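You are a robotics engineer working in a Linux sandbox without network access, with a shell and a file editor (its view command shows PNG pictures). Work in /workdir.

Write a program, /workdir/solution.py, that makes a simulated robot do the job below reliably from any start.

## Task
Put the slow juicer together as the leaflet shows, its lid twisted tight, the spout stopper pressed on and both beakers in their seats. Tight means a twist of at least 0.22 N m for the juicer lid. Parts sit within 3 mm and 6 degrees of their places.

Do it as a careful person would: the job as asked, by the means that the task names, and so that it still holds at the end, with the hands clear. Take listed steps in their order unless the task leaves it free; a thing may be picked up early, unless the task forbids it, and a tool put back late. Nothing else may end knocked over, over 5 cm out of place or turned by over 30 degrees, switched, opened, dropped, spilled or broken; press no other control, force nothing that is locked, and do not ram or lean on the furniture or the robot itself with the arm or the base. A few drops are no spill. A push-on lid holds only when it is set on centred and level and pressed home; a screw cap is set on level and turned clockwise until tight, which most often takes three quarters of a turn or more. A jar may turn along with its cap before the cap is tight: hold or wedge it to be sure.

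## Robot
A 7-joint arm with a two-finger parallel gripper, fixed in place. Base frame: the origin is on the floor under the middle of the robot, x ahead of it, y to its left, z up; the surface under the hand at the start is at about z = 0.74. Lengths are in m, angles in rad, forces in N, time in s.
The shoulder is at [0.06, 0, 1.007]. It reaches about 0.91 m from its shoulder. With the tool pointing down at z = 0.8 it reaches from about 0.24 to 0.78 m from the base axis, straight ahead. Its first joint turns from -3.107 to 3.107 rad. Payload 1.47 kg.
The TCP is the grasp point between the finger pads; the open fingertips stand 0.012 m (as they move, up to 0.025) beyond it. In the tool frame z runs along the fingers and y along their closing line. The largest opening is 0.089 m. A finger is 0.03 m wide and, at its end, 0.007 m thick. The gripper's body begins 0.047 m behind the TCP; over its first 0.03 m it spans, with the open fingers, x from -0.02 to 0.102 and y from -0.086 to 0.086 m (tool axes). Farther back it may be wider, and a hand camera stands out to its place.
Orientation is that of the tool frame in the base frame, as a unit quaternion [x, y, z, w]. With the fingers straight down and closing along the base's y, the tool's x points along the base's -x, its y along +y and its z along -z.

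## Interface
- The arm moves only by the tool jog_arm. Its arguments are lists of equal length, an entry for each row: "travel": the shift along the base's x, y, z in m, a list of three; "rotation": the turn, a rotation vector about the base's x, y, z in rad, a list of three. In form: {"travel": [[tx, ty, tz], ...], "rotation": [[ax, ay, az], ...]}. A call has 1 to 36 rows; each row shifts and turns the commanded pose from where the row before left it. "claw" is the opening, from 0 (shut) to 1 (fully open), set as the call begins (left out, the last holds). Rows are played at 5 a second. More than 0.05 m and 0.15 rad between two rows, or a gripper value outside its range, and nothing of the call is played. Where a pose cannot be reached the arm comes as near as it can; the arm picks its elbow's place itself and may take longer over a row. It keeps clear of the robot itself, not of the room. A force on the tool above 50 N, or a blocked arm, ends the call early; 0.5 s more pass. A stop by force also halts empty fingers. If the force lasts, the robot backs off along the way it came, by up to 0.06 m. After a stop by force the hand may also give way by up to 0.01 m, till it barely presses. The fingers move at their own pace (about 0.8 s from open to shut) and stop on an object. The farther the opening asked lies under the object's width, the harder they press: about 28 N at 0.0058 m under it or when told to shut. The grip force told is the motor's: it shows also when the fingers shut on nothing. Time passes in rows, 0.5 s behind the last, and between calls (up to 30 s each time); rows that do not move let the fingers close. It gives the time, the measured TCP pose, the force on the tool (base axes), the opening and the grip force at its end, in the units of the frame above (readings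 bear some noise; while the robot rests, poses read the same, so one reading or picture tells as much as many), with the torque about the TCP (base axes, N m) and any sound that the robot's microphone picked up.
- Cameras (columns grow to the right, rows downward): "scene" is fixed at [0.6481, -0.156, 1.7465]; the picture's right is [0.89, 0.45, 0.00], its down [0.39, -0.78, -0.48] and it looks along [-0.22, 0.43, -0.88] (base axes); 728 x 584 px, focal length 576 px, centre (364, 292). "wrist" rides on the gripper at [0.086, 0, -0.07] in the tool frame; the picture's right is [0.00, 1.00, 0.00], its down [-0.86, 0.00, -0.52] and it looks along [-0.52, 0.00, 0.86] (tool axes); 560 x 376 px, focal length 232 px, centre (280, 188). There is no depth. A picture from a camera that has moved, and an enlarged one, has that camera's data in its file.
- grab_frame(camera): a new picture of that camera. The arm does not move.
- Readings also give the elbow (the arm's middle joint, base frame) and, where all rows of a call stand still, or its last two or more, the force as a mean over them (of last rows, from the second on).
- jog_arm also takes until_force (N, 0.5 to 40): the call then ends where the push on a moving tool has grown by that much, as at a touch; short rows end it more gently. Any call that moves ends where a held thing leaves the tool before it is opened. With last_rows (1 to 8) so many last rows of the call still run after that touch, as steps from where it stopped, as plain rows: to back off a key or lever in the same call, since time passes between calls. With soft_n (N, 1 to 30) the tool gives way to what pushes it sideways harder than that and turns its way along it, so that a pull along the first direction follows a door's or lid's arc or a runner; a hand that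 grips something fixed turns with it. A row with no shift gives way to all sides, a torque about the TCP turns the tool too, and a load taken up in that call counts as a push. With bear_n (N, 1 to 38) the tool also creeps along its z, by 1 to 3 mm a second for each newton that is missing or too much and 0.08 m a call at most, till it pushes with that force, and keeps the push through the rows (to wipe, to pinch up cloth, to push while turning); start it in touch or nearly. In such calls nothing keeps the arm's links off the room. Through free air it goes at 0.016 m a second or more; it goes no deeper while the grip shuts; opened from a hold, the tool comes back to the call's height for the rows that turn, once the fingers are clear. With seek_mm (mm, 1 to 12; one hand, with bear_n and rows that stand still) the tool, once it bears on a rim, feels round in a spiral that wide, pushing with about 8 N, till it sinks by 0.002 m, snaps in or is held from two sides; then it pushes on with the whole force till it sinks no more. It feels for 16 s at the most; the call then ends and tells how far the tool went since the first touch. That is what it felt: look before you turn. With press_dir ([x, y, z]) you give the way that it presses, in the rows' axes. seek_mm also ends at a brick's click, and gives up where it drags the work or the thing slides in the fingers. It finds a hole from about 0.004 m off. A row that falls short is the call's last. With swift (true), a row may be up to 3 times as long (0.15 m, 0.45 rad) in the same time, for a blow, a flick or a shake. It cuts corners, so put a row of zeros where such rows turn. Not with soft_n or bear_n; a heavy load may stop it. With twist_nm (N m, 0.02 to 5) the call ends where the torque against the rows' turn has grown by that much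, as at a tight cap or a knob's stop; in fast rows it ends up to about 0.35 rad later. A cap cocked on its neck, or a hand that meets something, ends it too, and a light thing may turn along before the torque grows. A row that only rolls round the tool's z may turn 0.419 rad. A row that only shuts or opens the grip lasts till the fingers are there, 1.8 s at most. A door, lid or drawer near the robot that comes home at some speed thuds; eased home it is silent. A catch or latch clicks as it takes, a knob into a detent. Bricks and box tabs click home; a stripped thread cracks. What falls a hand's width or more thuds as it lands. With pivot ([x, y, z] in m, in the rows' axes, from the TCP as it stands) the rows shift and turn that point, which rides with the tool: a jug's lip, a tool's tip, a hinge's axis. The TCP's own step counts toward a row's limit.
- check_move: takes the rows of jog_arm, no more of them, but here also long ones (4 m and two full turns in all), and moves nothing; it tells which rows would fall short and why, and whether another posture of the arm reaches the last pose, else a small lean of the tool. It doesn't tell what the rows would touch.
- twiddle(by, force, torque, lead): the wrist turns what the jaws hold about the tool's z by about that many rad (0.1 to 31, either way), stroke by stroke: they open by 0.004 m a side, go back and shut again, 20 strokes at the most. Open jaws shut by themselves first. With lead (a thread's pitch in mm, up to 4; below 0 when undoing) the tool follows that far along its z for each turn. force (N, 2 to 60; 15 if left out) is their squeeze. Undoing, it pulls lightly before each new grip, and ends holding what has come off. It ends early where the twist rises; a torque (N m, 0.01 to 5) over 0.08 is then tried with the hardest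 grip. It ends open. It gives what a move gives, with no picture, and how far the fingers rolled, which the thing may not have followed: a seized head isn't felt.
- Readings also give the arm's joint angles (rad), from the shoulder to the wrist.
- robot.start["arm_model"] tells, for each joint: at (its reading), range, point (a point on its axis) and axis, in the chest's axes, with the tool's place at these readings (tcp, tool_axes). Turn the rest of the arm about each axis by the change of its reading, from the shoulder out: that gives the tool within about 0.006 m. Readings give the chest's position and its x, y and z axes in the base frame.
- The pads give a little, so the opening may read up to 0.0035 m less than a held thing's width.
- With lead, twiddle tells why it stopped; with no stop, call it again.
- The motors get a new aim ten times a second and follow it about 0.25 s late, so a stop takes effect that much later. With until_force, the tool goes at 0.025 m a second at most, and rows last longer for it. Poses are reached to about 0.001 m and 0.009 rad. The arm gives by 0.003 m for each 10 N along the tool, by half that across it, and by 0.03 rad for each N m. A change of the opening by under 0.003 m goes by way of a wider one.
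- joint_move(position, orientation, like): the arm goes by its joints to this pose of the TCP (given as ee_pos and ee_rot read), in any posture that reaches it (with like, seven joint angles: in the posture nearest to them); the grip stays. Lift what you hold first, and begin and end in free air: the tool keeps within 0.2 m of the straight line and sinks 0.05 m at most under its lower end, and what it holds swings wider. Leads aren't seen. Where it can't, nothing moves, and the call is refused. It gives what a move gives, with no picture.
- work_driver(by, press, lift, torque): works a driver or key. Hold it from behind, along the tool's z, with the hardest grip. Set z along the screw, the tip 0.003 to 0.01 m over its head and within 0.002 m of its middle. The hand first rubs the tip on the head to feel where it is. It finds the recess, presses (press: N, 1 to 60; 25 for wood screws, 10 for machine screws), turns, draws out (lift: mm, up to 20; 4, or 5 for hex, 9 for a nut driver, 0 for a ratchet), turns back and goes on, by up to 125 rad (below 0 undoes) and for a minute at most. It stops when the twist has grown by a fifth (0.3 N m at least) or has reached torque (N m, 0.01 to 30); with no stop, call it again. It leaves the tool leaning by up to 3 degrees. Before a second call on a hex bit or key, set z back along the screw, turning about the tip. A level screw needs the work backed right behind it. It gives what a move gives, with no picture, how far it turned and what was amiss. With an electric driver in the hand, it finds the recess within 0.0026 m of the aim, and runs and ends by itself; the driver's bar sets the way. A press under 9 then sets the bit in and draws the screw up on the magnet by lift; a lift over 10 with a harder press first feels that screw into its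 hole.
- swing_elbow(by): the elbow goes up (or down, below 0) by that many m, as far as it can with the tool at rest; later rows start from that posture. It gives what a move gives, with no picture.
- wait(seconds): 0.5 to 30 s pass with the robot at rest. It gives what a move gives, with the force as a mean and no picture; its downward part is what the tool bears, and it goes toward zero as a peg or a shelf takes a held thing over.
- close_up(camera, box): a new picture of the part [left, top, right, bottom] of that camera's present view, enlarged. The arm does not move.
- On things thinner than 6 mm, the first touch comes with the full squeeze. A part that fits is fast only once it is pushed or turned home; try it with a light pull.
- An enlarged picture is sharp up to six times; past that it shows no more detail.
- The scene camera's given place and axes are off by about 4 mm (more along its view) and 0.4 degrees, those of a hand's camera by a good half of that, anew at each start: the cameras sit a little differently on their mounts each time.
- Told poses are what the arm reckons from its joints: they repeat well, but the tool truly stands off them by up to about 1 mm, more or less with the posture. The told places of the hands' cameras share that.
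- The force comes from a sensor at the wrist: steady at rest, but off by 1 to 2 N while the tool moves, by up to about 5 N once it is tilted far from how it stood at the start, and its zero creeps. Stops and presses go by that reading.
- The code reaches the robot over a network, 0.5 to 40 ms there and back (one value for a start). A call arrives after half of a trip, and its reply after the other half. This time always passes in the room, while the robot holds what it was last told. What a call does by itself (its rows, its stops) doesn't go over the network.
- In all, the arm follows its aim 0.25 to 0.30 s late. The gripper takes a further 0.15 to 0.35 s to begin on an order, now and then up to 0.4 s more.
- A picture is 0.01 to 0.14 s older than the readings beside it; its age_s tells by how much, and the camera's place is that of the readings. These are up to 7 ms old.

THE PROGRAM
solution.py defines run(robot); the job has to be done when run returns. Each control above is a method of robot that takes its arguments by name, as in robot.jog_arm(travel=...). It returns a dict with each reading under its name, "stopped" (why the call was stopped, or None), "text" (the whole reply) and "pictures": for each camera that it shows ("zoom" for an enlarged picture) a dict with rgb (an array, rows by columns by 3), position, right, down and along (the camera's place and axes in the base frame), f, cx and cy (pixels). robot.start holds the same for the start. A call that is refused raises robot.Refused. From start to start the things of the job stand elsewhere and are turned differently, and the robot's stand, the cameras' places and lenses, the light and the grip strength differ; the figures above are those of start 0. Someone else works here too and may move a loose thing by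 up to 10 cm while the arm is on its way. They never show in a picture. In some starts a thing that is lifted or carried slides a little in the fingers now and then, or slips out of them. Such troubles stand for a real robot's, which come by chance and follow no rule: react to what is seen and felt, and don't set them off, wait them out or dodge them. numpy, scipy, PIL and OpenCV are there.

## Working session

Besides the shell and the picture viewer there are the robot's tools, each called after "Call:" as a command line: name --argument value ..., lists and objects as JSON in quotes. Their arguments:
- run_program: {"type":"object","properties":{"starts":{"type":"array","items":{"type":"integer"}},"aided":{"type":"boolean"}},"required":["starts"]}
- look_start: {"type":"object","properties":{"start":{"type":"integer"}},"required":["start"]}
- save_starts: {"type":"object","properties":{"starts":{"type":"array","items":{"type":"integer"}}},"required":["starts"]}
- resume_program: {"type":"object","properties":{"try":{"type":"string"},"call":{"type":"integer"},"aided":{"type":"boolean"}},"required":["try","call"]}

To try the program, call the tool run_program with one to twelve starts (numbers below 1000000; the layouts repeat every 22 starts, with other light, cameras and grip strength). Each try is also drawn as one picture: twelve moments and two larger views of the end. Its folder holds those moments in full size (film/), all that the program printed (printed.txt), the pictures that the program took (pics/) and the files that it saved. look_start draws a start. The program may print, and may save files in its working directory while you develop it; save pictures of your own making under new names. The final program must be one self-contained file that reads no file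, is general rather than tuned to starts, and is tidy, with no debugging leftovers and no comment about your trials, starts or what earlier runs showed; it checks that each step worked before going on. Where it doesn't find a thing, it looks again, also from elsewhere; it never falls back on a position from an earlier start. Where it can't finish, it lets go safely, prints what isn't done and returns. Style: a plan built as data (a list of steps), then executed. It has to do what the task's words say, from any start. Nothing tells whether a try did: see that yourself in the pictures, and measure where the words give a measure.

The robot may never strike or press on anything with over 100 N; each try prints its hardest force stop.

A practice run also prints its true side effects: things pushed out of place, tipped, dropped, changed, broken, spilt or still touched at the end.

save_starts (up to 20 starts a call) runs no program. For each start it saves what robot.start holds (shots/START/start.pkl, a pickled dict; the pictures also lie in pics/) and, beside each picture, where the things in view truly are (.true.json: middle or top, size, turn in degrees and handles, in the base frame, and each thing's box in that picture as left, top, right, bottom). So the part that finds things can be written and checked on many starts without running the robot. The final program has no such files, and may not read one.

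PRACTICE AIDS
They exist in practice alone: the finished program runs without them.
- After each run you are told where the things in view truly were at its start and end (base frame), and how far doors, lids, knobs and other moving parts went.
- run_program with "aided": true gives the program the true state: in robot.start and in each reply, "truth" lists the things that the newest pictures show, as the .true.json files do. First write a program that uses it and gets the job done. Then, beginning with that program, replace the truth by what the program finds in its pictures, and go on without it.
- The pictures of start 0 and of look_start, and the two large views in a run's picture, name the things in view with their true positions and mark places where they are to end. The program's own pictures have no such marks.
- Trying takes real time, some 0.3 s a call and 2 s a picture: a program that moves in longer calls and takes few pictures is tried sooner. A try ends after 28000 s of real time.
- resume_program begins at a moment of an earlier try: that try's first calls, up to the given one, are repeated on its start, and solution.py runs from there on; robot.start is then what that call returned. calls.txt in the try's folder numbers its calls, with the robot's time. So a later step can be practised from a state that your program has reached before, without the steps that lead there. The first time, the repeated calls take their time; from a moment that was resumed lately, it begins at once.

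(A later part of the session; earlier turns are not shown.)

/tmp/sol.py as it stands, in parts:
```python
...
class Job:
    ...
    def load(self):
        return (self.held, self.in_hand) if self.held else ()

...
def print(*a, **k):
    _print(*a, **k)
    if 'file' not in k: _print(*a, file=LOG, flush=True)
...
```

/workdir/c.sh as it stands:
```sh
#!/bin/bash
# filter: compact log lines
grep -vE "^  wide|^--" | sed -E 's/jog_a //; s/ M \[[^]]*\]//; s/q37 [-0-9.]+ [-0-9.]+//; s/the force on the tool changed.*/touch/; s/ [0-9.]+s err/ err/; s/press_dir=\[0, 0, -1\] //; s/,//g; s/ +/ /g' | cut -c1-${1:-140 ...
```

```bash
cd /workdir; sed -n 260,520p dev/job.py
```

```text
        grasp, T = best_grasp(self.bench, name, moving_grasps(name))
        if grasp is None:
            self.bench.fell(name, self.bench.poses[name])
            raise Trouble(f"there is no way to grasp the {name}")
        if self.pick(name, grasp, T, rise):
            self.put_aside()

    def put_aside(self):
        """Sets the held part down on a free spot of the table, as upright as the grasp allows."""
        name = self.held
        for _ in range(3):
            grasp = self.grasp._replace(pose=inverse(self.in_hand))
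            grasp = grasp if rank_of(name, grasp) <= rank_of(name, self.grasp) else self.grasp
            spot, before = best_spot(self.bench, name, grasp), self.in_hand
            self.hover(spot @ grasp.pose, TABLE + 0.07)
            seen = self.check_hold(self.look_at(name, margin=0.025 * grasp.steep))
            if angle_between(before, self.in_hand) < 0.15:
                break
        tool = spot @ grasp.pose
        drop = PARTS[name].shape.heights(tool @ self.in_hand)[0] - TABLE
        self.approach(shifted(tool, (max(-drop, 0) + 15 * MM) * UP))
        self.arm.line(shifted(tool, -(drop + 8 * MM) * UP), 2.5 * MM, until_force=4)
        self.let_go()
        if seen and standing(self.bench.poses[name]) and not (grasp.steep or PARTS[name].rest):
            self.bench.poses[name] = upright(np.r_[self.bench.poses[name][:2, 3], TABLE], yaw_of(self.bench.poses[name]))
        else:
            self.bench.fell(name, self.bench.poses[name])

    def bring(self, step):
        """Brings the held part just over its seat; gives the pose that it has at home."""
        name, rise, missed = step.part, step.entry * MM + 5 * MM, 0
        for _ in range(ATTEMPTS):
            _, home = best_pose(self.bench, name, self.grasp._replace(pose=inverse(self.in_hand)),
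                                turnings(name, self.bench.seat(step)), rise)
            if home is None:
                raise Trouble(f"the {name} cannot be brought to its seat in this grasp")
            self.hover(home @ inverse(self.in_hand), max(home[2, 3] + rise + 0.02, TABLE + 0.1))
            view = self.look_at(name, "base")
            if not self.check_hold(view):
                raise Trouble(f"the {name} does not sit in the fingers as it should")
            if self.track(view, "base", 8 * MM) > 10 * MM:
                continue
            home = nearest_turn(name, self.bench.seat(step), home)
            self.approach(shifted(home, rise * UP) @ inverse(self.in_hand))
            view = self.look_at(name, step.carrier)
            self.check_hold(view)
            T, share = self.bench.fit([view], step.carrier, self.bench.poses[step.carrier], ON_CARRIER,
                                      np.array([2 * MM, 2 * MM, 0, 0, 0, 0.05]))
            if share >= 0.7 * PARTS[step.carrier].seen:
                self.bench.move(step.carrier, T)
                home = nearest_turn(name, self.bench.seat(step), home)
                self.arm.settle(shifted(home, rise * UP) @ inverse(self.in_hand))
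                self.way_out = self.arm.aim
                return home
            missed += 1
            if missed == 3 and step.carrier in self.bench.carriers:
                self.bench.fell(step.carrier, self.bench.poses[step.carrier])
                break
        raise Trouble(f"the seat of the {name} does not stay where it was seen")

    def height_over(self, home):
        return (self.arm.tool @ self.in_hand)[2, 3] - home[2, 3]

    def lower(self, home, force):
        goal = shifted(self.arm.aim, -(self.height_over(home) + 8 * MM) * UP)
        return self.arm.line(goal, 2.5 * MM, until_force=force)

    def wiggle(self):
        """Feels for the seat in a small spiral, bearing down lightly."""
        start, share = self.arm.aim, np.linspace(0, 1, 29)[1:]
        radii, angles = 1.8 * MM * np.sin(np.pi * share ** 1.5), 7 * np.pi * share
        rows = [shifted(start, [r * np.cos(a), r * np.sin(a), 0]) for r, a in zip(radii, angles)]
        self.arm.follow(rows + [start] * 4, bear_n=3, press_dir=[0, 0, -1])

    def insert(self, step, home):
        """Lowers the held part until it is borne at the height of its seat."""
        self.bench.tried[step.part].append(home @ inverse(self.in_hand))
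        for slack in (2 * MM, 2 * MM, 5 * MM):
            touched = self.lower(home, 4)
            self.note("lowered", self.height_over(home))
            if abs(self.height_over(home)) > 2 * MM:
                self.check_hold(self.look_at(step.part))
            if touched and self.height_over(home) <= slack:
                return
            if touched:
                self.wiggle()
        raise Trouble(f"the {step.part} does not go into its seat")

    def confirm(self, step):
        if not self.check_seat(step):
            raise Trouble(f"the {step.part} is not seen in its seat")
        self.bench.carriers[step.part] = step.carrier

    def recover(self, keep):
        """After trouble: counts a part that left the fingers as lost, backs out, and sets down what is not to be kept."""
        if self.held and not self.holds():
            self.bench.fell(self.held, self.arm.tool @ self.in_hand)
            self.held = None
            self.arm.claw(self.grasp.opening)
        if self.held in self.bench.carriers:
            self.let_go()
        if self.way_out is not None:
            way_out, self.way_out = self.way_out, None
            self.arm.line(way_out, 6 * MM)
        if self.held and not keep:
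            self.put_aside()

    # ---- the steps

    def limber_up(self, _):
        """Turns the last joint back from the end of its range."""
        roll = self.arm.reading["joint angles"][6]
        self.arm.line(self.arm.aim @ upright((0, 0, 0), np.clip(roll, -1.8, 1.8) - roll))
        self.arm.raise_elbow()

    def spot(self, step):
        """Finds a tall thing with the scene camera, so that the arm can keep clear of it from the first move on."""
        name, overview = step.part, self.arm.overview()
        self.bench.edge = table_edge(overview)
        merit, T = max(self.sightings(overview, name, closer=False), key=MERIT, default=(0, None))
        if merit < FAIR:
            return self.find(name)
        self.bench.found(name, T)
        self.overlook(bearing(T[:3, 3]), 0.6)
        T, share = self.bench.fit([self.arm.look()], name, T, ON_TABLE, np.array([0.025, 0.025, 0, 0, 0, 0.06]))
        if share >= PARTS[name].seen:
            self.bench.move(name, T)

    def measure(self, step):
        """Finds the camera's true place on its mount, and which way round the base stands, from four views of it."""
        name, views, poses = step.part, [], []
        self.find(name)
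        T = self.bench.poses[name]
        for roll, height in ((-2.2, 0.20), (-0.75, 0.18), (0.75, 0.24), (2.2, 0.18)):
            self.hover(from_polar(bearing(T[:3, 3]), span(T[:3, 3]), TABLE, roll=roll), TABLE + height, claw=1.0)
            views.append(self.look_at(name, margin=0.01))
            place, share = self.bench.fit(views[-1:], name, T, ANYHOW, np.array([0.01, 0.01, 0.008, 0, 0, 0.04]))
            poses.append(place)
            if share < PARTS[name].seen:
                self.bench.lost.add(name)
                raise Trouble(f"the {name} is no longer where it was seen")
        misfit, correction, T = min((calibrate(views, PARTS[name].shape, [place @ way for place in poses], T @ way)
                                     for way in (np.eye(4), HALF_TURN)), key=itemgetter(0))
        self.note("calibrated", misfit, correction[:3, 3])
        if misfit > 0.4 * MM:
            self.bench.lost.add(name)
            raise Trouble(f"the views of the {name} do not agree")
        self.arm.correction = correction
        self.bench.move(name, T)

    def survey(self, _):
        self.find(*PARTS)

    def set_in(self, step):
        self.find("base", step.part)
        if not (self.held or self.bench.is_home(step.part)):
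            self.fetch(step)
        if self.held:
            self.insert(step, self.bring(step))
            self.let_go()
        self.confirm(step)

    def press_on(self, step):
        """A harder push than needed would lever the bowl up, so the force grows only until the snap is heard."""
        self.find("base")
        if not self.held:
            self.fetch(step)
        home = self.bring(step)
        self.arm.heard = ""
        for force in (4, 6, 9, 13):
            self.lower(home, force)
            self.note("pressed", self.height_over(home), self.arm.heard.strip())
            if "snap" in self.arm.heard.split("pop")[-1]:
                break
            self.wiggle()
        else:
            raise Trouble(f"the {step.part} does not snap on")
        self.let_go()
        self.confirm(step)
        if "snap" not in self.arm.heard.split("pop")[-1]:
            del self.bench.carriers[step.part]
            raise Trouble(f"the {step.part} came loose again")

    def tighten(self, step):
        """Turns the part clockwise, stroke by stroke, until the twist is reached with the part down in its seat."""
        self.find(step.part)
        if apart(self.bench.poses[step.part], self.bench.seat(step)) > 7 * MM:
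            self.set_in(seating(step.part))
        self.bench.carriers[step.part] = step.carrier
        for _ in range(12):
            grasp, T, angle = best_stroke(self.bench, step.part)
            self.travel(backed(T @ grasp.pose, grasp, 15 * MM), TABLE, claw=grasp.opening / FULL_GAP)
            idle = self.arm.twist
            self.take_hold(step.part, grasp, T)
            tight = False
            for share in np.diff(np.linspace(0, angle, int(angle / 0.8) + 2)):
                axis = upright((self.arm.aim @ self.in_hand)[:3, 3])
                rows = [nudged(self.arm.aim, np.r_[0, 0, 0, 0, 0, -a], axis) for a in np.linspace(0, share, 15)[1:]]
                tight = self.arm.follow(rows, bear_n=6, press_dir=[0, 0, -1],
                                        twist_nm=float(np.clip(TWIST - (self.arm.twist - idle), 0.08, TWIST)))
                self.note("twist", tight, self.height_over(self.bench.seat(step)), self.arm.twist - idle)
                if tight:
                    break
            self.let_go()
            if tight:
                if not self.check_seat(step):
                    raise Trouble(f"the {step.part} binds before it is down")
                return
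        raise Trouble(f"the {step.part} does not get tight")

    def stand_clear(self, _):
        if self.held:
            self.arm.line(shifted(self.arm.aim, -(self.arm.aim[2, 3] - TABLE) * UP), 5 * MM, until_force=4)
            self.let_go()
        self.overlook(*LOOKOUTS[0])


def carry_out(job, step, errors):
    """Does a step and tells whether it got done. After trouble it starts again, with its carrier if that has come off."""
    began = job.arm.time
    for attempt in range(ATTEMPTS):
        if job.arm.time > began + PATIENCE:
            break
        upset = step.carrier in job.bench.fallen
        try:
            if step is not PLAN[-1] or attempt < 2:
                job.recover(keep=attempt % 2 == 1 and not upset)
            if upset and not carry_out(job, seating(step.carrier), errors):
                break
            getattr(job, step.action.replace(" ", "_"))(step)
            return True
        except errors as trouble:
            print(f"{step.action} {step.part}: {trouble}")
    return False


def run(robot):
    job, errors = Job(robot), (Trouble, robot.Refused)
    for done, step in enumerate(PLAN):
        if not carry_out(job, step, errors):
            carry_out(job, PLAN[-1], errors)
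            print("Not done:", "; ".join(f"{s.action} {s.part}" for s in PLAN[done:-1]))
            return
    print("The juicer is put together.")
```

```bash
cd /workdir; cat dev/spy.py dev/aid.py | head -100; grep -nE "^==|HEARD|DROP|^[a-z]" runs/025_start61/log.txt | cut -c1-170 | head -70
```

```text
import pickle, time, os, traceback
np.set_printoptions(precision=2, suppress=True, linewidth=200)
CAP = 2700; T0 = time.time(); LAST = {'n': 0, 'truth': {}, 'fit': 0}
LOG = open('log.txt', 'w')
def log(*a): print(*a, file=LOG, flush=True)
_print = print
def print(*a, **k):
    _print(*a, **k)
    if 'file' not in k: _print(*a, file=LOG, flush=True)
class Spy:
    def __init__(s, r): s.r = r; s.start = r.start; s.Refused = r.Refused
    def __getattr__(s, k):
        f = getattr(s.r, k)
        def g(**a):
            if time.time() - T0 > CAP: raise SystemError('real-time cap')
            r = f(**a); LAST['n'] += 1
            if r.get('pictures') and 'truth' in r: LAST['truth'] = _truth(r)
            if k not in ('wait', 'close_up', 'grab_frame', 'check_move'):
                o = ' '.join(f'{x}={a[x]:.2f}' if isinstance(a[x], float) else f'{x}={a[x]}' for x in a if x not in ('travel', 'rotation', 'orientation', 'like', 'position'))
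                extra = [l for l in r['text'].split('\n') if not l.startswith(('stops so far', 'hardest press', 't:', 'ee_', 'wrist_f', 'moment', 'finger_', 'joint', 'elbow', 'stopped', 'heard', 'chest', 'mean force')) and l.strip()]
                log(f"  #{LAST['n']} {k[:5]} t={r['t']} n={len(a.get('travel', []))} {o}", (np.array(r['ee_pos']) * 1e3).round(1).tolist(), 'F', r['wrist_force'], 'M', r['moment'], 'gap', round(r['finger_gap'] * 1e3, 1), r['finger_force'], 'q37', r['joint angles'][2], r['joint angles'][6], ('HEARD ' + str(r['heard'])) if r.get('heard') else '', 'STOP ' + r['stopped'][11:60] if r['stopped'] else '', ('XTRA ' + ' | '.join(extra)[:200]) if extra else '')
            return r
        return g
def _note(self, *a): log('   ', *[x * 1e3 if isinstance(x, np.ndarray) and abs(x).max() < 1.0 else round(x * 1e3, 2) if isinstance(x, float) else x for x in a])
Job.note = _note
_fit = Bench.fit
def _spyfit(self, views, name, T, sigmas, spans=np.zeros(6), frame=None):
    t = time.time(); T2, share = _fit(self, views, name, T, sigmas, spans, frame); LAST['fit'] += 1
    fr = T if frame is None else frame; d = inverse(fr) @ T2 @ inverse(T) @ fr
    e = LAST['truth'].get(name); tr = ''
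    f1 = lambda a: '[' + ' '.join(f'{x:.1f}' for x in a) + ']'
    if e: tr = f"err {f1((apply(T2, PARTS[name].shape.middle) - e['centre']) * 1e3)} tilt {e['tilt']}/{np.degrees(lean_of(T2)):.1f}" + (f" yaw {e['yaw']}/{np.degrees(yaw_of(T2)):.1f}" if PARTS[name].turns < 24 else '')
    log(f"  fit{LAST['fit']} {name} {share:.2f} d", f1(d[:3, 3] * 1e3), f1(np.degrees(rotvec(d[:3, :3]))), 'at', f1((T2[:3, 3] - TABLE * UP) * 1e3), f'{time.time()-t:.1f}s', tr)
    v = views[-1]
    im = np.ascontiguousarray(np.clip(255 * (v.rgb / np.percentile(v.rgb, 99.5)) ** 0.7, 0, 255).astype(np.uint8)[..., ::-1])
    p, _ = v.trace(PARTS[name].shape, T2)
    for u in v.project(apply(T2, p)): cv2.circle(im, (int(u[0] * 16), int(u[1] * 16)), 12, (255, 0, 255), -1, cv2.LINE_AA, 4)
    cv2.putText(im, f"{LAST['fit']} {name} {share:.2f}", (4, 16), 0, 0.5, (0, 255, 255), 1)
    cv2.imwrite(f"fit{LAST['fit']:03d}.jpg", im, [cv2.IMWRITE_JPEG_QUALITY, 88])
    pickle.dump(dict(views=[dict(rgb=v.rgb.astype(np.uint8), told=v.told, camera=v.camera, f=v.f, centre=v.centre, gap=LAST.get('gap')) for v in views], name=name, T=T, T2=T2, share=share, sigmas=sigmas, spans=spans, frame=frame, poses=dict(self.poses), truth=LAST['truth']), open(f"fit{LAST['fit']:03d}.pkl", 'wb'))
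    return T2, share
Bench.fit = _spyfit
_look = Arm.look
def _spylook(self, points=None):
    v = _look(self, points); LAST['gap'] = self.gap
    if points is None: pickle.dump(dict(views=[dict(rgb=v.rgb.astype(np.uint8), told=v.told, camera=v.camera, f=v.f, centre=v.centre, gap=self.gap)], truth=LAST['truth']), open(f"wide{LAST['n']:03d}.pkl", 'wb')); log(f"  wide{LAST['n']:03d}")
    return v
Arm.look = _spylook
def _pack(v): return dict(rgb=v.rgb.astype(np.uint8), told=v.told, camera=v.camera, f=v.f, centre=v.centre, gap=LAST.get('gap'))
_any = any_pose
def any_pose(views, bench, name, middle, spread):
    t = time.time(); Bench.fit = _fit
    try: merit, T = _any(views, bench, name, middle, spread)
    finally: Bench.fit = _spyfit
    LAST['fit'] += 1; e = LAST['truth'].get(name); tr = ''
    if T is None: log(f"  any{LAST['fit']:03d} {name} nothing at", (middle * 1e3).round())
    else:
        if e: tr = f"err {((apply(T, PARTS[name].shape.middle) - e['centre']) * 1e3).round(1)} true tilt {e['tilt']}"
        log(f"  any{LAST['fit']:03d} {name} merit {merit:.2f} at {((apply(T, PARTS[name].shape.middle) - TABLE * UP) * 1e3).round()} tilt {np.degrees(lean_of(T)):.1f} {time.time() - t:.0f}s {tr}")
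    pickle.dump(dict(views=[_pack(v) for v in views], name=name, middle=middle, spread=spread, T2=np.eye(4) if T is None else T, share=merit, bench=bench.__dict__, truth=LAST['truth']), open(f"any{LAST['fit']:03d}.pkl", 'wb'))
    return merit, T

TRUE = {'juicer base':'base','juice beaker':'juice beaker','pulp beaker':'pulp beaker','juice sieve':'sieve','juicer bowl':'bowl','pulp gate':'gate','sealing ring':'ring','wiper cage':'cage','strainer basket':'basket','juicer auger':'auger','feed hopper':'hopper','food pusher':'pusher','spout stopper':'stopper','juicer lid':'lid','small drying stand':'stand','slow juicer leaflet':'leaflet'}
def _truth(reply):
    t = reply.get('truth') or []
    t = t['things'] if isinstance(t, dict) else t
    return {TRUE[e['name']]: e for e in t if e['name'] in TRUE}
_carry = carry_out
def carry_out(job, step, errors):
    k = PLAN.index(step)
    if RESUME and 'done' not in LAST:
        st = pickle.load(open(RESUME, 'rb'))
        if k < st['step']: return True
        LAST['done'] = 1; LAST['n'] += st['n']; job.arm.correction = st['corr']; job.bench.__dict__.update(st['bench'])
    if k > LASTSTEP: return True
    log('==', k, step.action, step.part, 'call', LAST['n'], job.arm.reading['t'], round(time.time()-T0))
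    pickle.dump(dict(step=k, n=LAST['n'], corr=job.arm.correction, bench=job.bench.__dict__), open(f'state{k}.pkl', 'wb'))
    return _carry(job, step, errors)
_run = run
def run(robot):
    robot = Spy(robot)
    if RESUME:
        robot.start = {**robot.wait(seconds=0.5), 'pictures': robot.grab_frame(camera='wrist')['pictures']}
    try: _run(robot)
    except SystemError: print('CAP')
    except Exception: traceback.print_exc(file=__import__('sys').stdout)
    print('real', round(time.time()-T0))
1:DROPS {'gate': 0.79, 'sieve': 0.44, 'hopper': 0.63}
2:== 0 limber up the arm call 0 0.0 0
4:== 1 spot leaflet call 1 2.4 4
20:== 2 measure base call 5 14.3 30
34:== 3 survey the table call 22 44.3 96
67:== 4 set in pulp beaker call 54 80.5 211
96:== 5 set in juice beaker call 81 129.5 310
123:== 6 set in sieve call 106 180.8 417
134:DROPPED sieve 6 of 20
136:set in sieve: dropped on purpose
171:== 7 set in bowl call 158 301.7 701
202:== 8 press on stopper call 186 360.8 852
220:  #204 jog_a t=394.6 n=10 until_force=4 [366.2, 428.6, 902.5] F [0.2, 0.0, 0.8] M [0.01, 0.01, 0.0] gap 20.8 28.2 q37 0.541 -1.072 HEARD snap STOP row 9: the force on
226:== 9 set in gate call 208 397.9 943
316:set in gate: something is in the way
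320:set in gate: something is in the way
324:set in gate: something is in the way
328:set in gate: something is in the way
332:set in gate: something is in the way
336:set in gate: something is in the way
340:set in gate: something is in the way
344:set in gate: something is in the way
348:set in gate: something is in the way
352:set in gate: something is in the way
354:== 10 set in ring call 368 817.8 1804
385:== 11 set in cage call 396 871.6 1933
409:== 12 set in basket call 418 919.4 2046
434:== 13 set in auger call 441 959.2 2126
473:== 14 set in lid call 476 1021.1 2312
528:set in lid: the lid slipped out of the fingers
539:real 2728
```

```bash
cd /workdir; sed -n 34,330p runs/025_start61/log.txt | ./c.sh 150 | grep -E "^==|fit|any|STOP|HEARD|^[a-zD]" | cut -c1-140 | sed -n 1,140p
```

```text
== 3 survey the table call 22 44.3 96
 fit19 pulp beaker 0.41 d [-2.7 -0.1 -3.0] [0.0 0.0 0.0] at [481.5 310.6 -3.0] err [-12.4 170.6 -3.0] tilt 0/0.0
 fit20 pulp beaker 0.80 d [-10.0 -7.8 1.4] [0.0 0.0 0.0] at [492.2 141.2 1.4] err [-1.7 1.2 1.4] tilt 0/0.0
 fit21 juice beaker 0.11 d [1.0 11.2 -0.4] [0.0 0.0 0.0] at [161.9 794.9 -0.4] err [205.0 51.9 -0.4] tilt 0/0.0
 fit22 juice beaker 0.14 d [-12.9 -1.9 0.2] [0.0 0.0 0.0] at [94.1 578.2 0.2] err [137.2 -164.8 0.2] tilt 0/0.0
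 fit23 juice beaker 0.12 d [12.1 -14.1 -0.0] [0.0 0.0 0.0] at [89.2 613.9 -0.0] err [132.3 -129.1 -0.0] tilt 0/0.0
 fit24 bowl 0.18 d [-8.3 1.8 2.5] [0.0 0.0 3.2] at [74.2 605.5 2.5] err [-60.0 -192.5 3.0] tilt 0/0.0 yaw -137.0/-32.1
 fit25 bowl 0.52 d [1.2 -2.3 0.2] [0.0 0.0 2.3] at [136.9 802.4 0.2] err [-0.6 4.0 0.7] tilt 0/0.0 yaw -137.0/-138.0
 fit26 loaded stand 0.17 d [-6.4 -2.8 0.1] [0.0 0.0 -21.7] at [232.1 366.3 4.1] 0.6s 
 fit27 loaded stand 0.29 d [12.0 1.4 0.0] [0.0 0.0 23.9] at [217.1 377.2 4.0] 0.5s 
 fit28 loaded stand 0.52 d [7.0 -7.8 -1.4] [0.0 0.0 11.3] at [219.4 378.0 2.6] 0.6s 
 fit29 loaded stand 0.25 d [0.2 -10.4 0.1] [0.0 0.0 -23.7] at [219.1 377.4 4.1] 0.5s 
 fit30 ring 0.76 d [-1.5 0.7 -1.0] [0.0 0.0 0.0] at [646.2 201.7 -1.0] err [-1.5 -0.3 -1.0] tilt 0/0.0
 fit31 cage 0.55 d [3.1 -1.2 -1.4] [0.0 0.0 0.0] at [674.1 433.5 -1.4] err [0.2 0.5 -1.4] tilt 0/0.0
 fit32 basket 0.58 d [-1.1 -0.2 -0.1] [0.0 0.0 0.0] at [482.0 309.6 -0.1] err [-1.0 0.6 -0.1] tilt 0/0.0
 fit33 auger 0.61 d [-1.5 -1.0 -0.6] [0.0 0.0 0.0] at [348.0 199.1 -0.6] err [-2.0 1.1 -0.5] tilt 0/0.0
 fit34 lid 0.56 d [-4.0 1.9 0.3] [0.0 0.0 0.0] at [75.3 603.9 0.3] err [-1.6 2.9 0.3] tilt 0/0.0
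 fit35 hopper 0.70 d [-2.0 0.2 1.7] [0.0 0.0 0.0] at [-94.1 624.9 1.7] err [-1.1 2.9 1.7] tilt 0/0.0
 fit36 pusher 0.22 d [-4.1 -4.1 0.1] [0.0 0.0 0.0] at [270.5 155.7 0.1] err [-177.3 83.7 0.1] tilt 0/0.0
 fit37 pusher 0.20 d [-0.5 -0.4 0.1] [0.0 0.0 0.0] at [204.1 814.1 0.1] err [-243.7 742.1 0.1] tilt 0/0.0
 fit38 pusher 0.10 d [0.0 -0.1 -0.1] [0.0 0.0 0.0] at [319.5 419.6 -0.1] err [-128.3 347.6 -0.1] tilt 0/0.0
 fit39 sieve 0.14 d [-11.0 3.5 -0.5] [0.0 0.0 0.0] at [696.6 476.3 -0.5] err [647.6 26.3 -0.0] tilt 0/0.0
 fit40 pusher 0.79 d [-3.0 -1.1 -0.5] [0.0 0.0 0.0] at [446.5 73.7 -0.5] err [-1.3 1.7 -0.5] tilt 0/0.0
 fit41 juice beaker 0.63 d [4.3 -2.4 0.5] [0.0 0.0 0.0] at [-44.3 745.4 0.5] err [-1.2 2.4 0.5] tilt 0/0.0
 fit42 sieve 0.74 d [1.4 -0.5 0.1] [0.0 0.0 0.0] at [47.2 450.9 0.1] err [-1.8 0.9 0.6] tilt 0/0.0
 fit43 stopper 0.81 d [-0.5 1.2 -0.6] [0.0 0.0 0.0] at [137.1 391.2 -0.6] err [-1.5 0.2 -0.6] tilt 0/0.0
== 4 set in pulp beaker call 54 80.5 211
 fit44 pulp beaker 0.82 d [1.8 -0.6 -0.1] [0.0 0.0 -0.0] at [494.1 141.1 -0.1] err [0.2 1.1 -0.1] tilt 0/0.0
 fit45 pulp beaker 0.83 d [0.2 -0.0 0.1] [0.0 0.0 0.0] at [494.3 141.1 -0.0] err [0.4 1.1 -0.0] tilt 0/0.0
 fit46 pulp beaker 0.76 d [-0.1 0.4 -0.8] [-0.1 0.1 -0.0] at [262.2 590.4 101.1] err [-0.9 1.4 1.1] tilt 0/0.2
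 fit47 pulp beaker 0.80 d [-0.7 0.5 -0.2] [-0.2 0.2 -0.0] at [262.5 590.0 100.6] err [-0.6 0.8 0.6] tilt 0/0.3
 fit48 base 0.60 d [0.1 -0.6 0.2] [0.0 0.0 -0.2] at [318.5 499.7 0.2] err [-0.5 0.7 0.7] tilt 0/0.0 yaw -57.0/-57.4
 fit49 pulp beaker 0.76 d [-0.1 0.2 0.0] [-0.0 0.1 -0.0] at [261.9 589.7 22.0] err [-0.2 0.6 1.0] tilt 0/0.3
 fit50 pulp beaker 0.79 d [-0.2 0.2 0.2] [-0.2 0.1 -0.0] at [262.0 589.6 21.8] err [-0.1 0.5 0.8] tilt 0/0.4
 fit51 base 0.73 d [0.1 -0.2 -0.4] [-0.0 0.0 0.2] at [318.4 499.5 -0.1] err [-0.6 0.5 0.4] tilt 0/0.0 yaw -57.0/-57.2
 #77 t=125.4 n=7 until_force=4 [260.4 589.4 817.2] F [-0.1 -0.1 0.4] gap 70.3 27.2 STOP row 6: touch
 fit52 pulp beaker 0.74 d [0.0 -0.2 -0.5] [0.1 -0.1 0.0] at [261.0 589.0 12.4] err [0.1 0.1 -0.6] tilt 0/0.1
== 5 set in juice beaker call 81 129.5 310
 fit53 juice beaker 0.70 d [-2.6 0.0 0.1] [0.0 0.0 0.0] at [-43.7 742.9 0.1] err [-0.7 -0.0 0.1] tilt 0/0.0
 fit54 juice beaker 0.69 d [0.3 -0.1 0.1] [0.0 0.0 0.0] at [-43.6 743.2 0.1] err [-0.7 0.3 0.1] tilt 0/0.0
 fit55 juice beaker 0.25 d [0.0 0.1 -0.6] [0.0 -0.0 0.0] at [376.0 409.9 100.7] err [0.9 1.1 -1.3] tilt 2/0.3
 fit56 juice beaker 0.55 d [0.1 -0.1 -2.8] [1.3 -1.2 -0.1] at [374.5 408.5 102.9] err [0.2 0.6 0.8] tilt 2/1.7
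 fit57 base 0.74 d [0.2 1.0 0.2] [0.0 -0.0 0.1] at [319.4 499.9 0.0] err [0.4 0.9 0.5] tilt 0/0.0 yaw -57.0/-57.2
 fit58 juice beaker 0.53 d [0.0 -0.1 0.0] [0.0 0.0 -0.0] at [376.6 410.7 20.9] err [0.5 -0.2 -0.1] tilt 0/0.2
 fit59 juice beaker 0.57 d [0.1 -0.1 -0.1] [0.4 0.2 -0.0] at [376.2 411.0 21.0] err [0.3 -0.1 -0.0] tilt 0/0.3
 fit60 base 0.65 d [0.2 0.1 -0.2] [0.0 -0.0 -0.1] at [319.5 499.8 -0.1] err [0.5 0.9 0.4] tilt 0/0.0 yaw -57.0/-57.3
 #102 t=176.7 n=7 until_force=4 [377.9 405.1 818.5] F [-0.1 -0.3 0.1] gap 70.8 27.1 STOP row 6: touch
 fit61 juice beaker 0.66 d [0.4 -0.2 0.1] [0.4 -0.2 -0.0] at [377.1 410.8 13.0] err [0.4 -0.2 0.0] tilt 0/0.4
== 6 set in sieve call 106 180.8 417
 fit62 sieve 0.81 d [-0.6 -1.8 0.1] [0.0 0.0 0.0] at [49.0 450.3 0.1] err [0.0 0.3 0.6] tilt 0/0.0
 fit63 sieve 0.78 d [0.0 0.1 0.2] [0.0 0.0 0.0] at [49.0 450.3 0.2] err [-0.0 0.3 0.7] tilt 0/0.0
DROPPED sieve 6 of 20
set in sieve: dropped on purpose
 any064 sieve merit 1.65 at [176. 462. 16.] tilt 0.0 err [0.1 0.8 0.5] true tilt 0
 fit65 sieve 0.79 d [-0.3 -0.1 -0.0] [-0.0 0.0 -0.0] at [176.0 461.5 -0.0] err [0.0 0.5 0.5] tilt 0/0.0
 fit66 sieve 0.79 d [-0.1 0.1 0.2] [0.0 0.0 -0.0] at [175.9 461.4 0.2] err [-0.1 0.4 0.7] tilt 0/0.0
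 fit67 sieve 0.44 d [-0.0 -0.0 1.4] [-0.0 0.0 -0.0] at [377.8 411.6 117.2] err [-0.2 2.5 1.7] tilt 0/0.2
 fit68 sieve 0.69 d [-1.3 0.0 2.9] [-0.2 -0.7 -0.0] at [378.0 410.0 115.7] err [-0.0 1.1 0.2] tilt 0/0.6
 fit69 base 0.65 d [-0.5 0.3 0.1] [0.0 -0.0 0.1] at [319.6 500.4 -0.0] err [0.5 1.5 0.5] tilt 0/0.0 yaw -57.0/-57.3
 fit70 sieve 0.77 d [-0.0 -0.0 -0.1] [-0.0 -0.0 0.0] at [377.5 411.7 98.5] err [-0.4 0.8 -0.0] tilt 0/0.2
 fit71 sieve 0.75 d [-0.2 -0.0 0.2] [-0.0 -0.4 0.0] at [377.6 411.4 98.2] err [-0.4 0.5 -0.3] tilt 0/0.6
 fit72 juice beaker 0.60 d [-0.3 -0.1 -0.0] [0.0 0.0 0.0] at [377.4 411.1 13.0] err [0.4 0.3 0.0] tilt 0/0.0
 #154 t=298.4 n=13 until_force=4 [377.4 411.5 862.4] F [0.2 0.1 0.6] gap 57.1 26.8 STOP row 11: touch
 fit73 sieve 0.79 d [-0.0 -0.2 -0.1] [0.0 0.3 0.0] at [377.6 411.1 75.0] err [-0.4 1.2 0.5] tilt 0/0.3
== 7 set in bowl call 158 301.7 701
 fit74 bowl 0.52 d [2.8 2.3 -0.1] [0.0 0.0 0.4] at [136.4 798.8 -0.1] err [-1.1 0.5 0.4] tilt 0/0.0 yaw -137.0/-137.6
 fit75 bowl 0.51 d [0.2 -0.1 -0.2] [0.0 0.0 0.1] at [136.2 798.8 -0.3] err [-1.3 0.4 0.2] tilt 0/0.0 yaw -137.0/-137.6
 fit76 bowl 0.35 d [-0.1 1.2 3.1] [0.4 -1.2 -8.6] at [327.2 494.9 173.3] err [1.2 -0.0 -0.1] tilt 4/1.5 yaw -54.0/-48.5
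 fit77 bowl 0.49 d [-1.5 -0.0 0.2] [-0.1 -2.5 3.5] at [327.6 494.5 173.1] err [0.7 0.3 -0.3] tilt 4/3.9 yaw -54.0/-52.1
 fit78 base 0.61 d [0.7 -0.4 0.1] [0.0 -0.0 0.4] at [319.6 499.6 0.0] err [0.6 0.7 0.5] tilt 0/0.0 yaw -57.0/-56.8
 fit79 bowl 0.46 d [0.1 0.1 0.1] [0.0 -0.0 -0.1] at [319.5 499.6 156.3] err [0.7 -0.1 -0.2] tilt 0/0.2 yaw -58.0/-56.5
 fit80 bowl 0.53 d [-1.8 0.1 -0.1] [0.0 -0.2 2.2] at [319.5 499.7 156.4] err [0.6 -0.0 -0.1] tilt 0/0.1 yaw -58.0/-58.8
 fit81 base 0.62 d [0.1 -0.2 0.1] [-0.0 -0.0 -0.0] at [319.5 499.4 0.2] err [0.5 0.5 0.7] tilt 0/0.1 yaw -57.0/-56.9
 #178 t=345.6 n=20 until_force=4 [357.1 530.7 916.5] F [0.2 -0.2 0.1] gap 6.3 28.0 STOP row 18: touch
 fit82 bowl 0.47 d [-0.0 -0.0 -0.5] [-0.3 0.2 -0.1] at [319.8 500.1 117.6] err [-0.1 0.2 0.1] tilt 0/0.4 yaw -57.0/-56.8
 fit83 bowl 0.49 d [-0.0 -0.0 -0.1] [-0.1 0.0 -0.0] at [319.9 500.1 117.7] err [-0.1 0.2 0.2] tilt 0/0.5 yaw -57.0/-56.8
 #182 t=357.1 n=4 until_force=4 [357.1 530.6 913.6] F [0.1 0.1 0.7] gap 6.3 27.7 STOP row 3: touch
 fit84 bowl 0.53 d [0.4 0.2 -0.6] [0.1 0.1 -0.2] at [319.9 499.4 114.6] err [-0.0 -0.4 0.1] tilt 0/0.1 yaw -57.0/-57.1
== 8 press on stopper call 186 360.8 852
 fit85 stopper 0.92 d [0.5 -1.9 -0.0] [0.0 0.0 0.0] at [139.1 391.1 -0.0] err [0.2 0.4 -0.0] tilt 0/0.0
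 fit86 stopper 0.86 d [-0.3 0.1 0.0] [0.0 0.0 0.0] at [139.0 390.9 -0.0] err [0.1 0.2 -0.0] tilt 0/0.0
 fit87 stopper 0.70 d [0.0 0.0 0.9] [0.0 -0.0 0.0] at [366.7 428.0 166.3] err [-0.4 1.3 0.3] tilt 0/0.2
 fit88 stopper 0.72 d [0.1 0.0 0.8] [0.0 -0.2 0.0] at [366.7 428.0 166.4] err [-0.5 1.3 0.4] tilt 0/0.0
 fit89 base 0.59 d [-1.1 0.5 -0.1] [-0.0 0.0 -0.5] at [319.3 500.6 0.0] err [0.3 1.7 0.5] tilt 0/0.1 yaw -57.0/-57.3
 fit90 stopper 0.67 d [-0.0 -0.0 0.3] [0.0 -0.0 -0.0] at [365.6 428.2 147.1] err [-0.5 1.4 0.1] tilt 0/0.2
 fit91 stopper 0.71 d [-0.9 0.1 1.7] [-0.0 -5.5 -0.0] at [366.9 426.4 145.8] err [0.2 0.4 -1.3] tilt 0/5.3
 fit92 bowl 0.59 d [-0.2 0.0 -0.1] [-0.0 0.0 0.7] at [319.6 500.8 114.9] err [-0.2 1.0 0.4] tilt 0/0.0 yaw -57.0/-56.9
 #204 t=394.6 n=10 until_force=4 [366.2 428.6 902.5] F [0.2 0.0 0.8] gap 20.8 28.2 HEARD snap STOP row 9: touch
 fit93 stopper 0.54 d [0.1 -0.0 2.0] [0.1 0.1 0.0] at [366.5 428.9 132.6] err [-0.7 1.2 1.6] tilt 0/0.1
== 9 set in gate call 208 397.9 943
 fit94 gate 0.04 d [-0.1 -0.1 0.0] [0.0 0.0 0.2] at [219.4 377.9 4.0] err [-65.6 157.9 0.0] tilt 10/0.0 yaw -55.0/24.3
 fit95 loaded stand 0.33 d [5.5 -0.9 0.5] [0.0 0.0 -5.9] at [283.7 222.0 4.5] 0.5s 
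 fit96 loaded stand 0.23 d [4.2 -5.1 0.1] [0.0 0.0 -23.7] at [284.4 222.9 4.1] 0.5s 
 fit97 loaded stand 0.20 d [-15.2 -11.9 0.1] [0.0 0.0 3.8] at [298.0 215.4 4.1] 0.6s 
 fit98 loaded stand 0.23 d [-1.5 -0.8 -0.5] [0.0 0.0 23.6] at [280.5 219.7 3.5] 0.5s 
 fit99 loaded stand 0.20 d [-7.3 -13.0 -0.2] [0.0 0.0 -17.1] at [836.0 77.4 3.8] 0.5s 
 fit100 loaded stand 0.23 d [-12.1 15.7 -0.2] [0.0 0.0 27.9] at [816.5 73.9 3.8] 0.4s 
 fit101 loaded stand 0.20 d [-12.8 7.3 0.0] [0.0 0.0 -17.0] at [835.8 77.5 4.0] 0.4s 
 fit102 loaded stand 0.12 d [-10.8 8.4 -0.1] [0.0 0.0 -16.9] at [840.8 85.1 3.9] 0.6s 
 fit103 loaded stand 0.20 d [11.7 6.1 -0.1] [0.0 0.0 -1.5] at [267.5 249.4 3.9] 0.6s 
 fit104 loaded stand 0.27 d [4.5 1.5 -0.2] [0.0 0.0 -6.8] at [274.3 242.4 3.8] 0.5s 
 fit105 loaded stand 0.30 d [6.8 11.9 -0.1] [0.0 0.0 1.9] at [279.9 229.4 3.9] 0.5s 
 fit106 loaded stand 0.20 d [12.3 14.3 -0.0] [0.0 0.0 -13.1] at [290.6 228.0 4.0] 0.5s 
 fit107 loaded stand 0.25 d [8.2 -1.2 -0.3] [0.0 0.0 -22.2] at [283.9 222.6 3.7] 0.7s 
 fit108 loaded stand 0.29 d [-7.8 -14.9 0.1] [0.0 0.0 25.1] at [295.5 212.8 4.1] 0.6s 
 fit109 loaded stand 0.19 d [-14.6 -3.5 0.1] [0.0 0.0 -22.8] at [293.5 212.1 4.1] 0.5s 
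 fit110 loaded stand 0.27 d [-5.1 -4.1 -0.2] [0.0 0.0 5.7] at [282.7 221.4 3.8] 0.5s 
 fit111 loaded stand 0.14 d [4.2 12.0 -0.1] [0.0 0.0 -0.2] at [320.7 90.0 3.9] 1.2s 
 fit112 loaded stand 0.14 d [6.2 -10.0 0.0] [0.0 0.0 22.1] at [329.0 104.0 4.0] 1.0s 
 fit113 loaded stand 0.20 d [12.1 -4.2 -0.0] [0.0 0.0 -0.2] at [320.6 89.9 4.0] 1.0s 
 fit114 loaded stand 0.15 d [-6.7 -12.5 -0.1] [0.0 0.0 -0.2] at [322.1 102.1 3.9] 0.9s 
 fit115 loaded stand 0.24 d [4.0 2.9 0.2] [0.0 0.0 3.7] at [280.3 229.7 4.2] 0.6s 
 fit116 loaded stand 0.19 d [10.9 13.7 0.2] [0.0 0.0 -12.7] at [271.5 216.8 4.2] 0.7s 
 fit117 loaded stand 0.24 d [5.3 1.0 0.4] [0.0 0.0 -0.8] at [281.2 224.2 4.4] 0.7s 
 fit118 loaded stand 0.15 d [-0.2 0.3 0.1] [0.0 0.0 -0.1] at [285.4 228.1 4.1] 1.3s 
 any119 gate merit 0.75 at [144. 275. 13.] tilt 90.0 err [-140.5 54.7 -8.9] true tilt 10
 any120 gate nothing at [144. 275. 753.]
 any121 gate nothing at [219. 378. 780.]
 any122 gate merit 0.48 at [316. 478. 174.] tilt 76.7 err [ 31.4 258. 152.1] true tilt 10
 any123 gate merit 0.73 at [385. 403. 115.] tilt 47.9 err [ 99.9 183.1 93. ] true tilt 10
 any124 gate merit 0.81 at [379. 401. 99.] tilt 58.2 err [ 93.5 181.4 77.2] true tilt 10
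 any125 gate merit 0.58 at [295. 540. 175.] tilt 60.4 err [ 9.8 319.6 153.3] true tilt 10
 any126 gate merit 1.63 at [285. 221. 22.] tilt 9.9 err [-0.3 1.1 0.5] true tilt 10
 fit127 gate 0.82 d [-0.3 0.4 -0.1] [0.2 0.0 -1.3] at [287.6 222.8 4.7] err [0.1 1.0 0.4] tilt 10/9.9 yaw -55.0/-144.7
 #332 t=751.5 n=4 until_force=8 [290.6 225.1 841.9] F [0.7 -0.2 0.3] gap 38.0 0.0 STOP row 4: touch
set in gate: something is in the way
 fit128 gate 0.84 d [-0.3 0.4 -0.1] [0.2 -0.0 -1.2] at [287.6 222.7 4.7] err [0.1 0.9 0.4] tilt 10/9.9 yaw -55.0/-144.7
 #336 t=759.0 n=4 until_force=8 [290.9 224.4 841.5] F [0.7 0.0 -0.1] gap 38.0 0.0 STOP row 4: touch
set in gate: something is in the way
 fit129 gate 0.81 d [-0.4 0.3 -0.1] [0.2 0.0 -1.2] at [287.7 222.9 4.7] err [0.2 1.1 0.4] tilt 10/9.9 yaw -55.0/-144.7
 #340 t=766.2 n=4 until_force=8 [290.1 225.0 842.2] F [0.7 -0.2 0.7] gap 38.0 0.1 STOP row 4: touch
set in gate: something is in the way
 fit130 gate 0.83 d [-0.3 0.2 -0.1] [0.2 0.0 -1.2] at [287.5 222.9 4.7] err [0.0 1.1 0.4] tilt 10/9.9 yaw -55.0/-144.7
 #344 t=773.7 n=4 until_force=8 [290.9 225.0 841.7] F [0.8 -0.3 0.4] gap 38.0 0.0 STOP row 4: touch
set in gate: something is in the way
 fit131 gate 0.84 d [-0.2 0.4 -0.1] [0.2 0.0 -1.1] at [287.6 222.7 4.7] err [0.1 0.9 0.4] tilt 10/9.9 yaw -55.0/-144.6
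```

```bash
cd /workdir; sed -n 123,150p runs/025_start61/log.txt | cut -c1-200; ls runs/025_start61 | head -20; ls runs/025_start61/film; cat > tmp/tr.py <<'E'
import pickle,sys,glob,re
d=sys.argv[1]; names=sys.argv[2].split(',')
fs=sorted(glob.glob(d+'/fit*.pkl')+glob.glob(d+'/any*.pkl'),key=lambda f:int(re.findall(r'(\d+)\.pkl',f)[0]))
last={}
class U(pickle.Unpickler):
    def find_class(s,m,n):
        try: return super().find_class(m,n)
        except Exception: return object
for f in fs:
    try: t=U(open(f,'rb')).load()['truth']
    except Exception as e: continue
    for n in (names if names!=['all'] else t):
        if n in t:
            v=tuple(round(x*1e3) for x in t[n]['centre'])+(t[n]['tilt'],t[n].get('yaw'))
            if n not in last or max(abs(a-b) for a,b in zip(v[:4],last[n][:4]))>1: print(f[-10:],n,v)
            last[n]=v
E
python tmp/tr.py runs/025_start61 lid,stand,gate,stopper,auger
```

```text
== 6 set in sieve call 106 180.8 417
  #107 jog_a t=186.6 n=16 claw=0.82 [47.3, 451.3, 889.1] F [0.0, 0.2, -0.1] M [-0.02, 0.0, -0.01] gap 72.9 0.1 q37 0.939 0.084   
  fit62 sieve 0.81 d [-0.6 -1.8 0.1] [0.0 0.0 0.0] at [49.0 450.3 0.1] 0.7s err [0.0 0.3 0.6] tilt 0/0.0
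  #110 jog_a t=191.9 n=5 until_force=8 [48.3, 450.7, 807.1] F [0.1, -0.1, -0.1] M [0.0, 0.03, -0.01] gap 72.9 0.0 q37 0.822 0.284   
  #111 swing t=193.0 n=0 by=0.30 [48.9, 451.0, 807.7] F [0.1, 0.0, 0.0] M [0.0, 0.01, -0.01] gap 72.9 0.1 q37 0.485 0.159   XTRA out of reach, approached as far as the arm can: row 1
  fit63 sieve 0.78 d [0.0 0.1 0.2] [0.0 0.0 0.0] at [49.0 450.3 0.2] 0.7s err [-0.0 0.3 0.7] tilt 0/0.0
  #114 jog_a t=195.1 n=1  [48.2, 450.1, 798.5] F [0.2, -0.2, -0.2] M [0.02, 0.04, 0.0] gap 72.9 0.0 q37 0.482 0.166   
  #115 jog_a t=196.5 n=4 until_force=5 [49.5, 449.8, 783.6] F [0.3, -0.1, -0.1] M [0.02, 0.05, 0.0] gap 72.9 0.1 q37 0.464 0.188   
  #116 jog_a t=198.4 n=1 claw=0.00 [49.5, 449.8, 783.8] F [0.3, 0.0, -0.1] M [0.0, 0.04, -0.01] gap 58.4 27.4 q37 0.466 0.185   
  #117 jog_a t=199.5 n=3  [49.3, 449.7, 819.6] F [0.1, 0.0, -0.3] M [-0.01, 0.02, -0.01] gap 58.4 28.0 q37 0.508 0.127   
  #118 jog_a t=202.6 n=6  [146.2, 462.7, 827.6] F [0.2, -0.2, -0.5] M [0.02, 0.02, -0.01] gap 58.4 27.6 q37 0.443 -0.101   
DROPPED sieve 6 of 20
  #119 jog_a t=204.2 n=5 claw=0.86 [187.2, 462.5, 909.4] F [0.2, 0.0, -0.4] M [-0.01, 0.02, -0.01] gap 76.4 0.1 q37 0.44 -0.246   
set in sieve: dropped on purpose
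  #120 jog_a t=205.5 n=1 claw=0.82 [187.1, 462.6, 909.9] F [0.2, -0.1, -0.2] M [0.02, 0.03, -0.01] gap 72.5 0.1 q37 0.44 -0.246   
  #121 jog_a t=208.9 n=14  [160.1, 366.8, 1160.7] F [0.0, 0.0, 0.1] M [-0.02, 0.0, -0.01] gap 72.5 0.0 q37 0.269 -0.251   
  #122 swing t=210.0 n=0 by=0.30 [160.2, 366.6, 1160.4] F [0.0, -0.1, 0.2] M [-0.03, 0.0, -0.01] gap 72.5 0.0 q37 0.12 -0.11   XTRA out of reach, approached as far as the arm can: row 1
  wide124
  #125 jog_a t=223.2 n=25 claw=1.00 [223.7, 422.7, 933.5] F [0.2, -0.1, -0.1] M [0.02, 0.02, 0.0] gap 88.4 0.1 q37 0.534 1.857   
  #128 jog_a t=228.5 n=18 claw=1.00 [189.4, 523.2, 933.9] F [0.3, -0.2, -0.1] M [0.03, 0.05, -0.01] gap 88.4 0.0 q37 0.663 0.152   
  #131 jog_a t=234.4 n=21 claw=1.00 [142.5, 456.1, 881.5] F [0.0, -0.3, -0.4] M [0.04, 0.0, -0.01] gap 88.4 0.2 q37 0.922 -1.82   
  any064 sieve merit 1.65 at [176. 462.  16.] tilt 0.0 76s err [0.1 0.8 0.5] true tilt 0
  #134 jog_a t=269.9 n=20 claw=0.82 [176.7, 461.9, 889.5] F [0.4, -0.2, -0.3] M [0.02, 0.06, 0.0] gap 72.5 0.1 q37 0.689 0.251   
  fit65 sieve 0.79 d [-0.3 -0.1 -0.0] [-0.0 0.0 -0.0] at [176.0 461.5 -0.0] 0.5s err [0.0 0.5 0.5] tilt 0/0.0
  #137 jog_a t=275.3 n=5 until_force=8 [175.8, 461.3, 807.0] F [0.3, 0.2, -0.3] M [-0.03, 0.04, 0.0] gap 72.5 0.0 q37 0.616 0.384   
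  fit66 sieve 0.79 d [-0.1 0.1 0.2] [0.0 0.0 -0.0] at [175.9 461.4 0.2] 0.6s err [-0.1 0.4 0.7] tilt 0/0.0
  #140 jog_a t=277.4 n=1  [175.8, 461.1, 798.7] F [0.3, -0.1, -0.2] M [0.01, 0.04, -0.01] gap 72.5 0.2 q37 0.604 0.398   
  #141 jog_a t=278.8 n=4 until_force=5 [175.6, 461.0, 783.9] F [0.4, 0.0, -0.2] M [0.0, 0.06, 0.0] gap 72.5 0.1 q37 0.583 0.415   
any064.pkl
any119.pkl
any120.pkl
any121.pkl
any122.pkl
any123.pkl
any124.pkl
any125.pkl
any126.pkl
any185.pkl
any186.pkl
any187.pkl
any190.pkl
calls.txt
film
film.png
fit001.jpg
fit001.pkl
fit002.jpg
fit002.pkl
00_0s.png
01_42s.png
02_81s.png
03_125s.png
04_192s.png
05_302s.png
06_375s.png
07_524s.png
08_747s.png
09_930s.png
10_1087s.png
11_1242s.png
fit001.pkl lid (77, 601, 790, 0, -45.0)
fit001.pkl stand (222, 376, 746, 0, -65.0)
fit001.pkl gate (222, 376, 762, 0, -65.0)
fit001.pkl stopper (139, 391, 750, 0, -25.0)
fit001.pkl auger (350, 198, 782, 0, -95.0)
fit053.pkl lid (106, 654, 790, 0, -47.0)
fit055.pkl lid (142, 636, 790, 0, -65.0)
fit076.pkl lid (253, 286, 793, 94, -45.0)
fit076.pkl stand (281, 229, 746, 0, -55.0)
fit076.pkl gate (285, 220, 762, 10, -55.0)
fit087.pkl stopper (367, 427, 916, 0, 21.0)
fit090.pkl stopper (366, 427, 897, 0, 21.0)
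fit093.pkl stopper (367, 428, 881, 0, 21.0)
fit128.pkl lid (251, 288, 793, 94, -42.0)
fit137.pkl lid (229, 315, 794, 94, 118.0)
fit168.pkl auger (319, 498, 1009, 0, -63.0)
fit171.pkl auger (319, 499, 987, 0, -63.0)
fit174.pkl auger (320, 500, 916, 0, -63.0)
any190.pkl lid (223, 333, 794, 94, 112.0)
```

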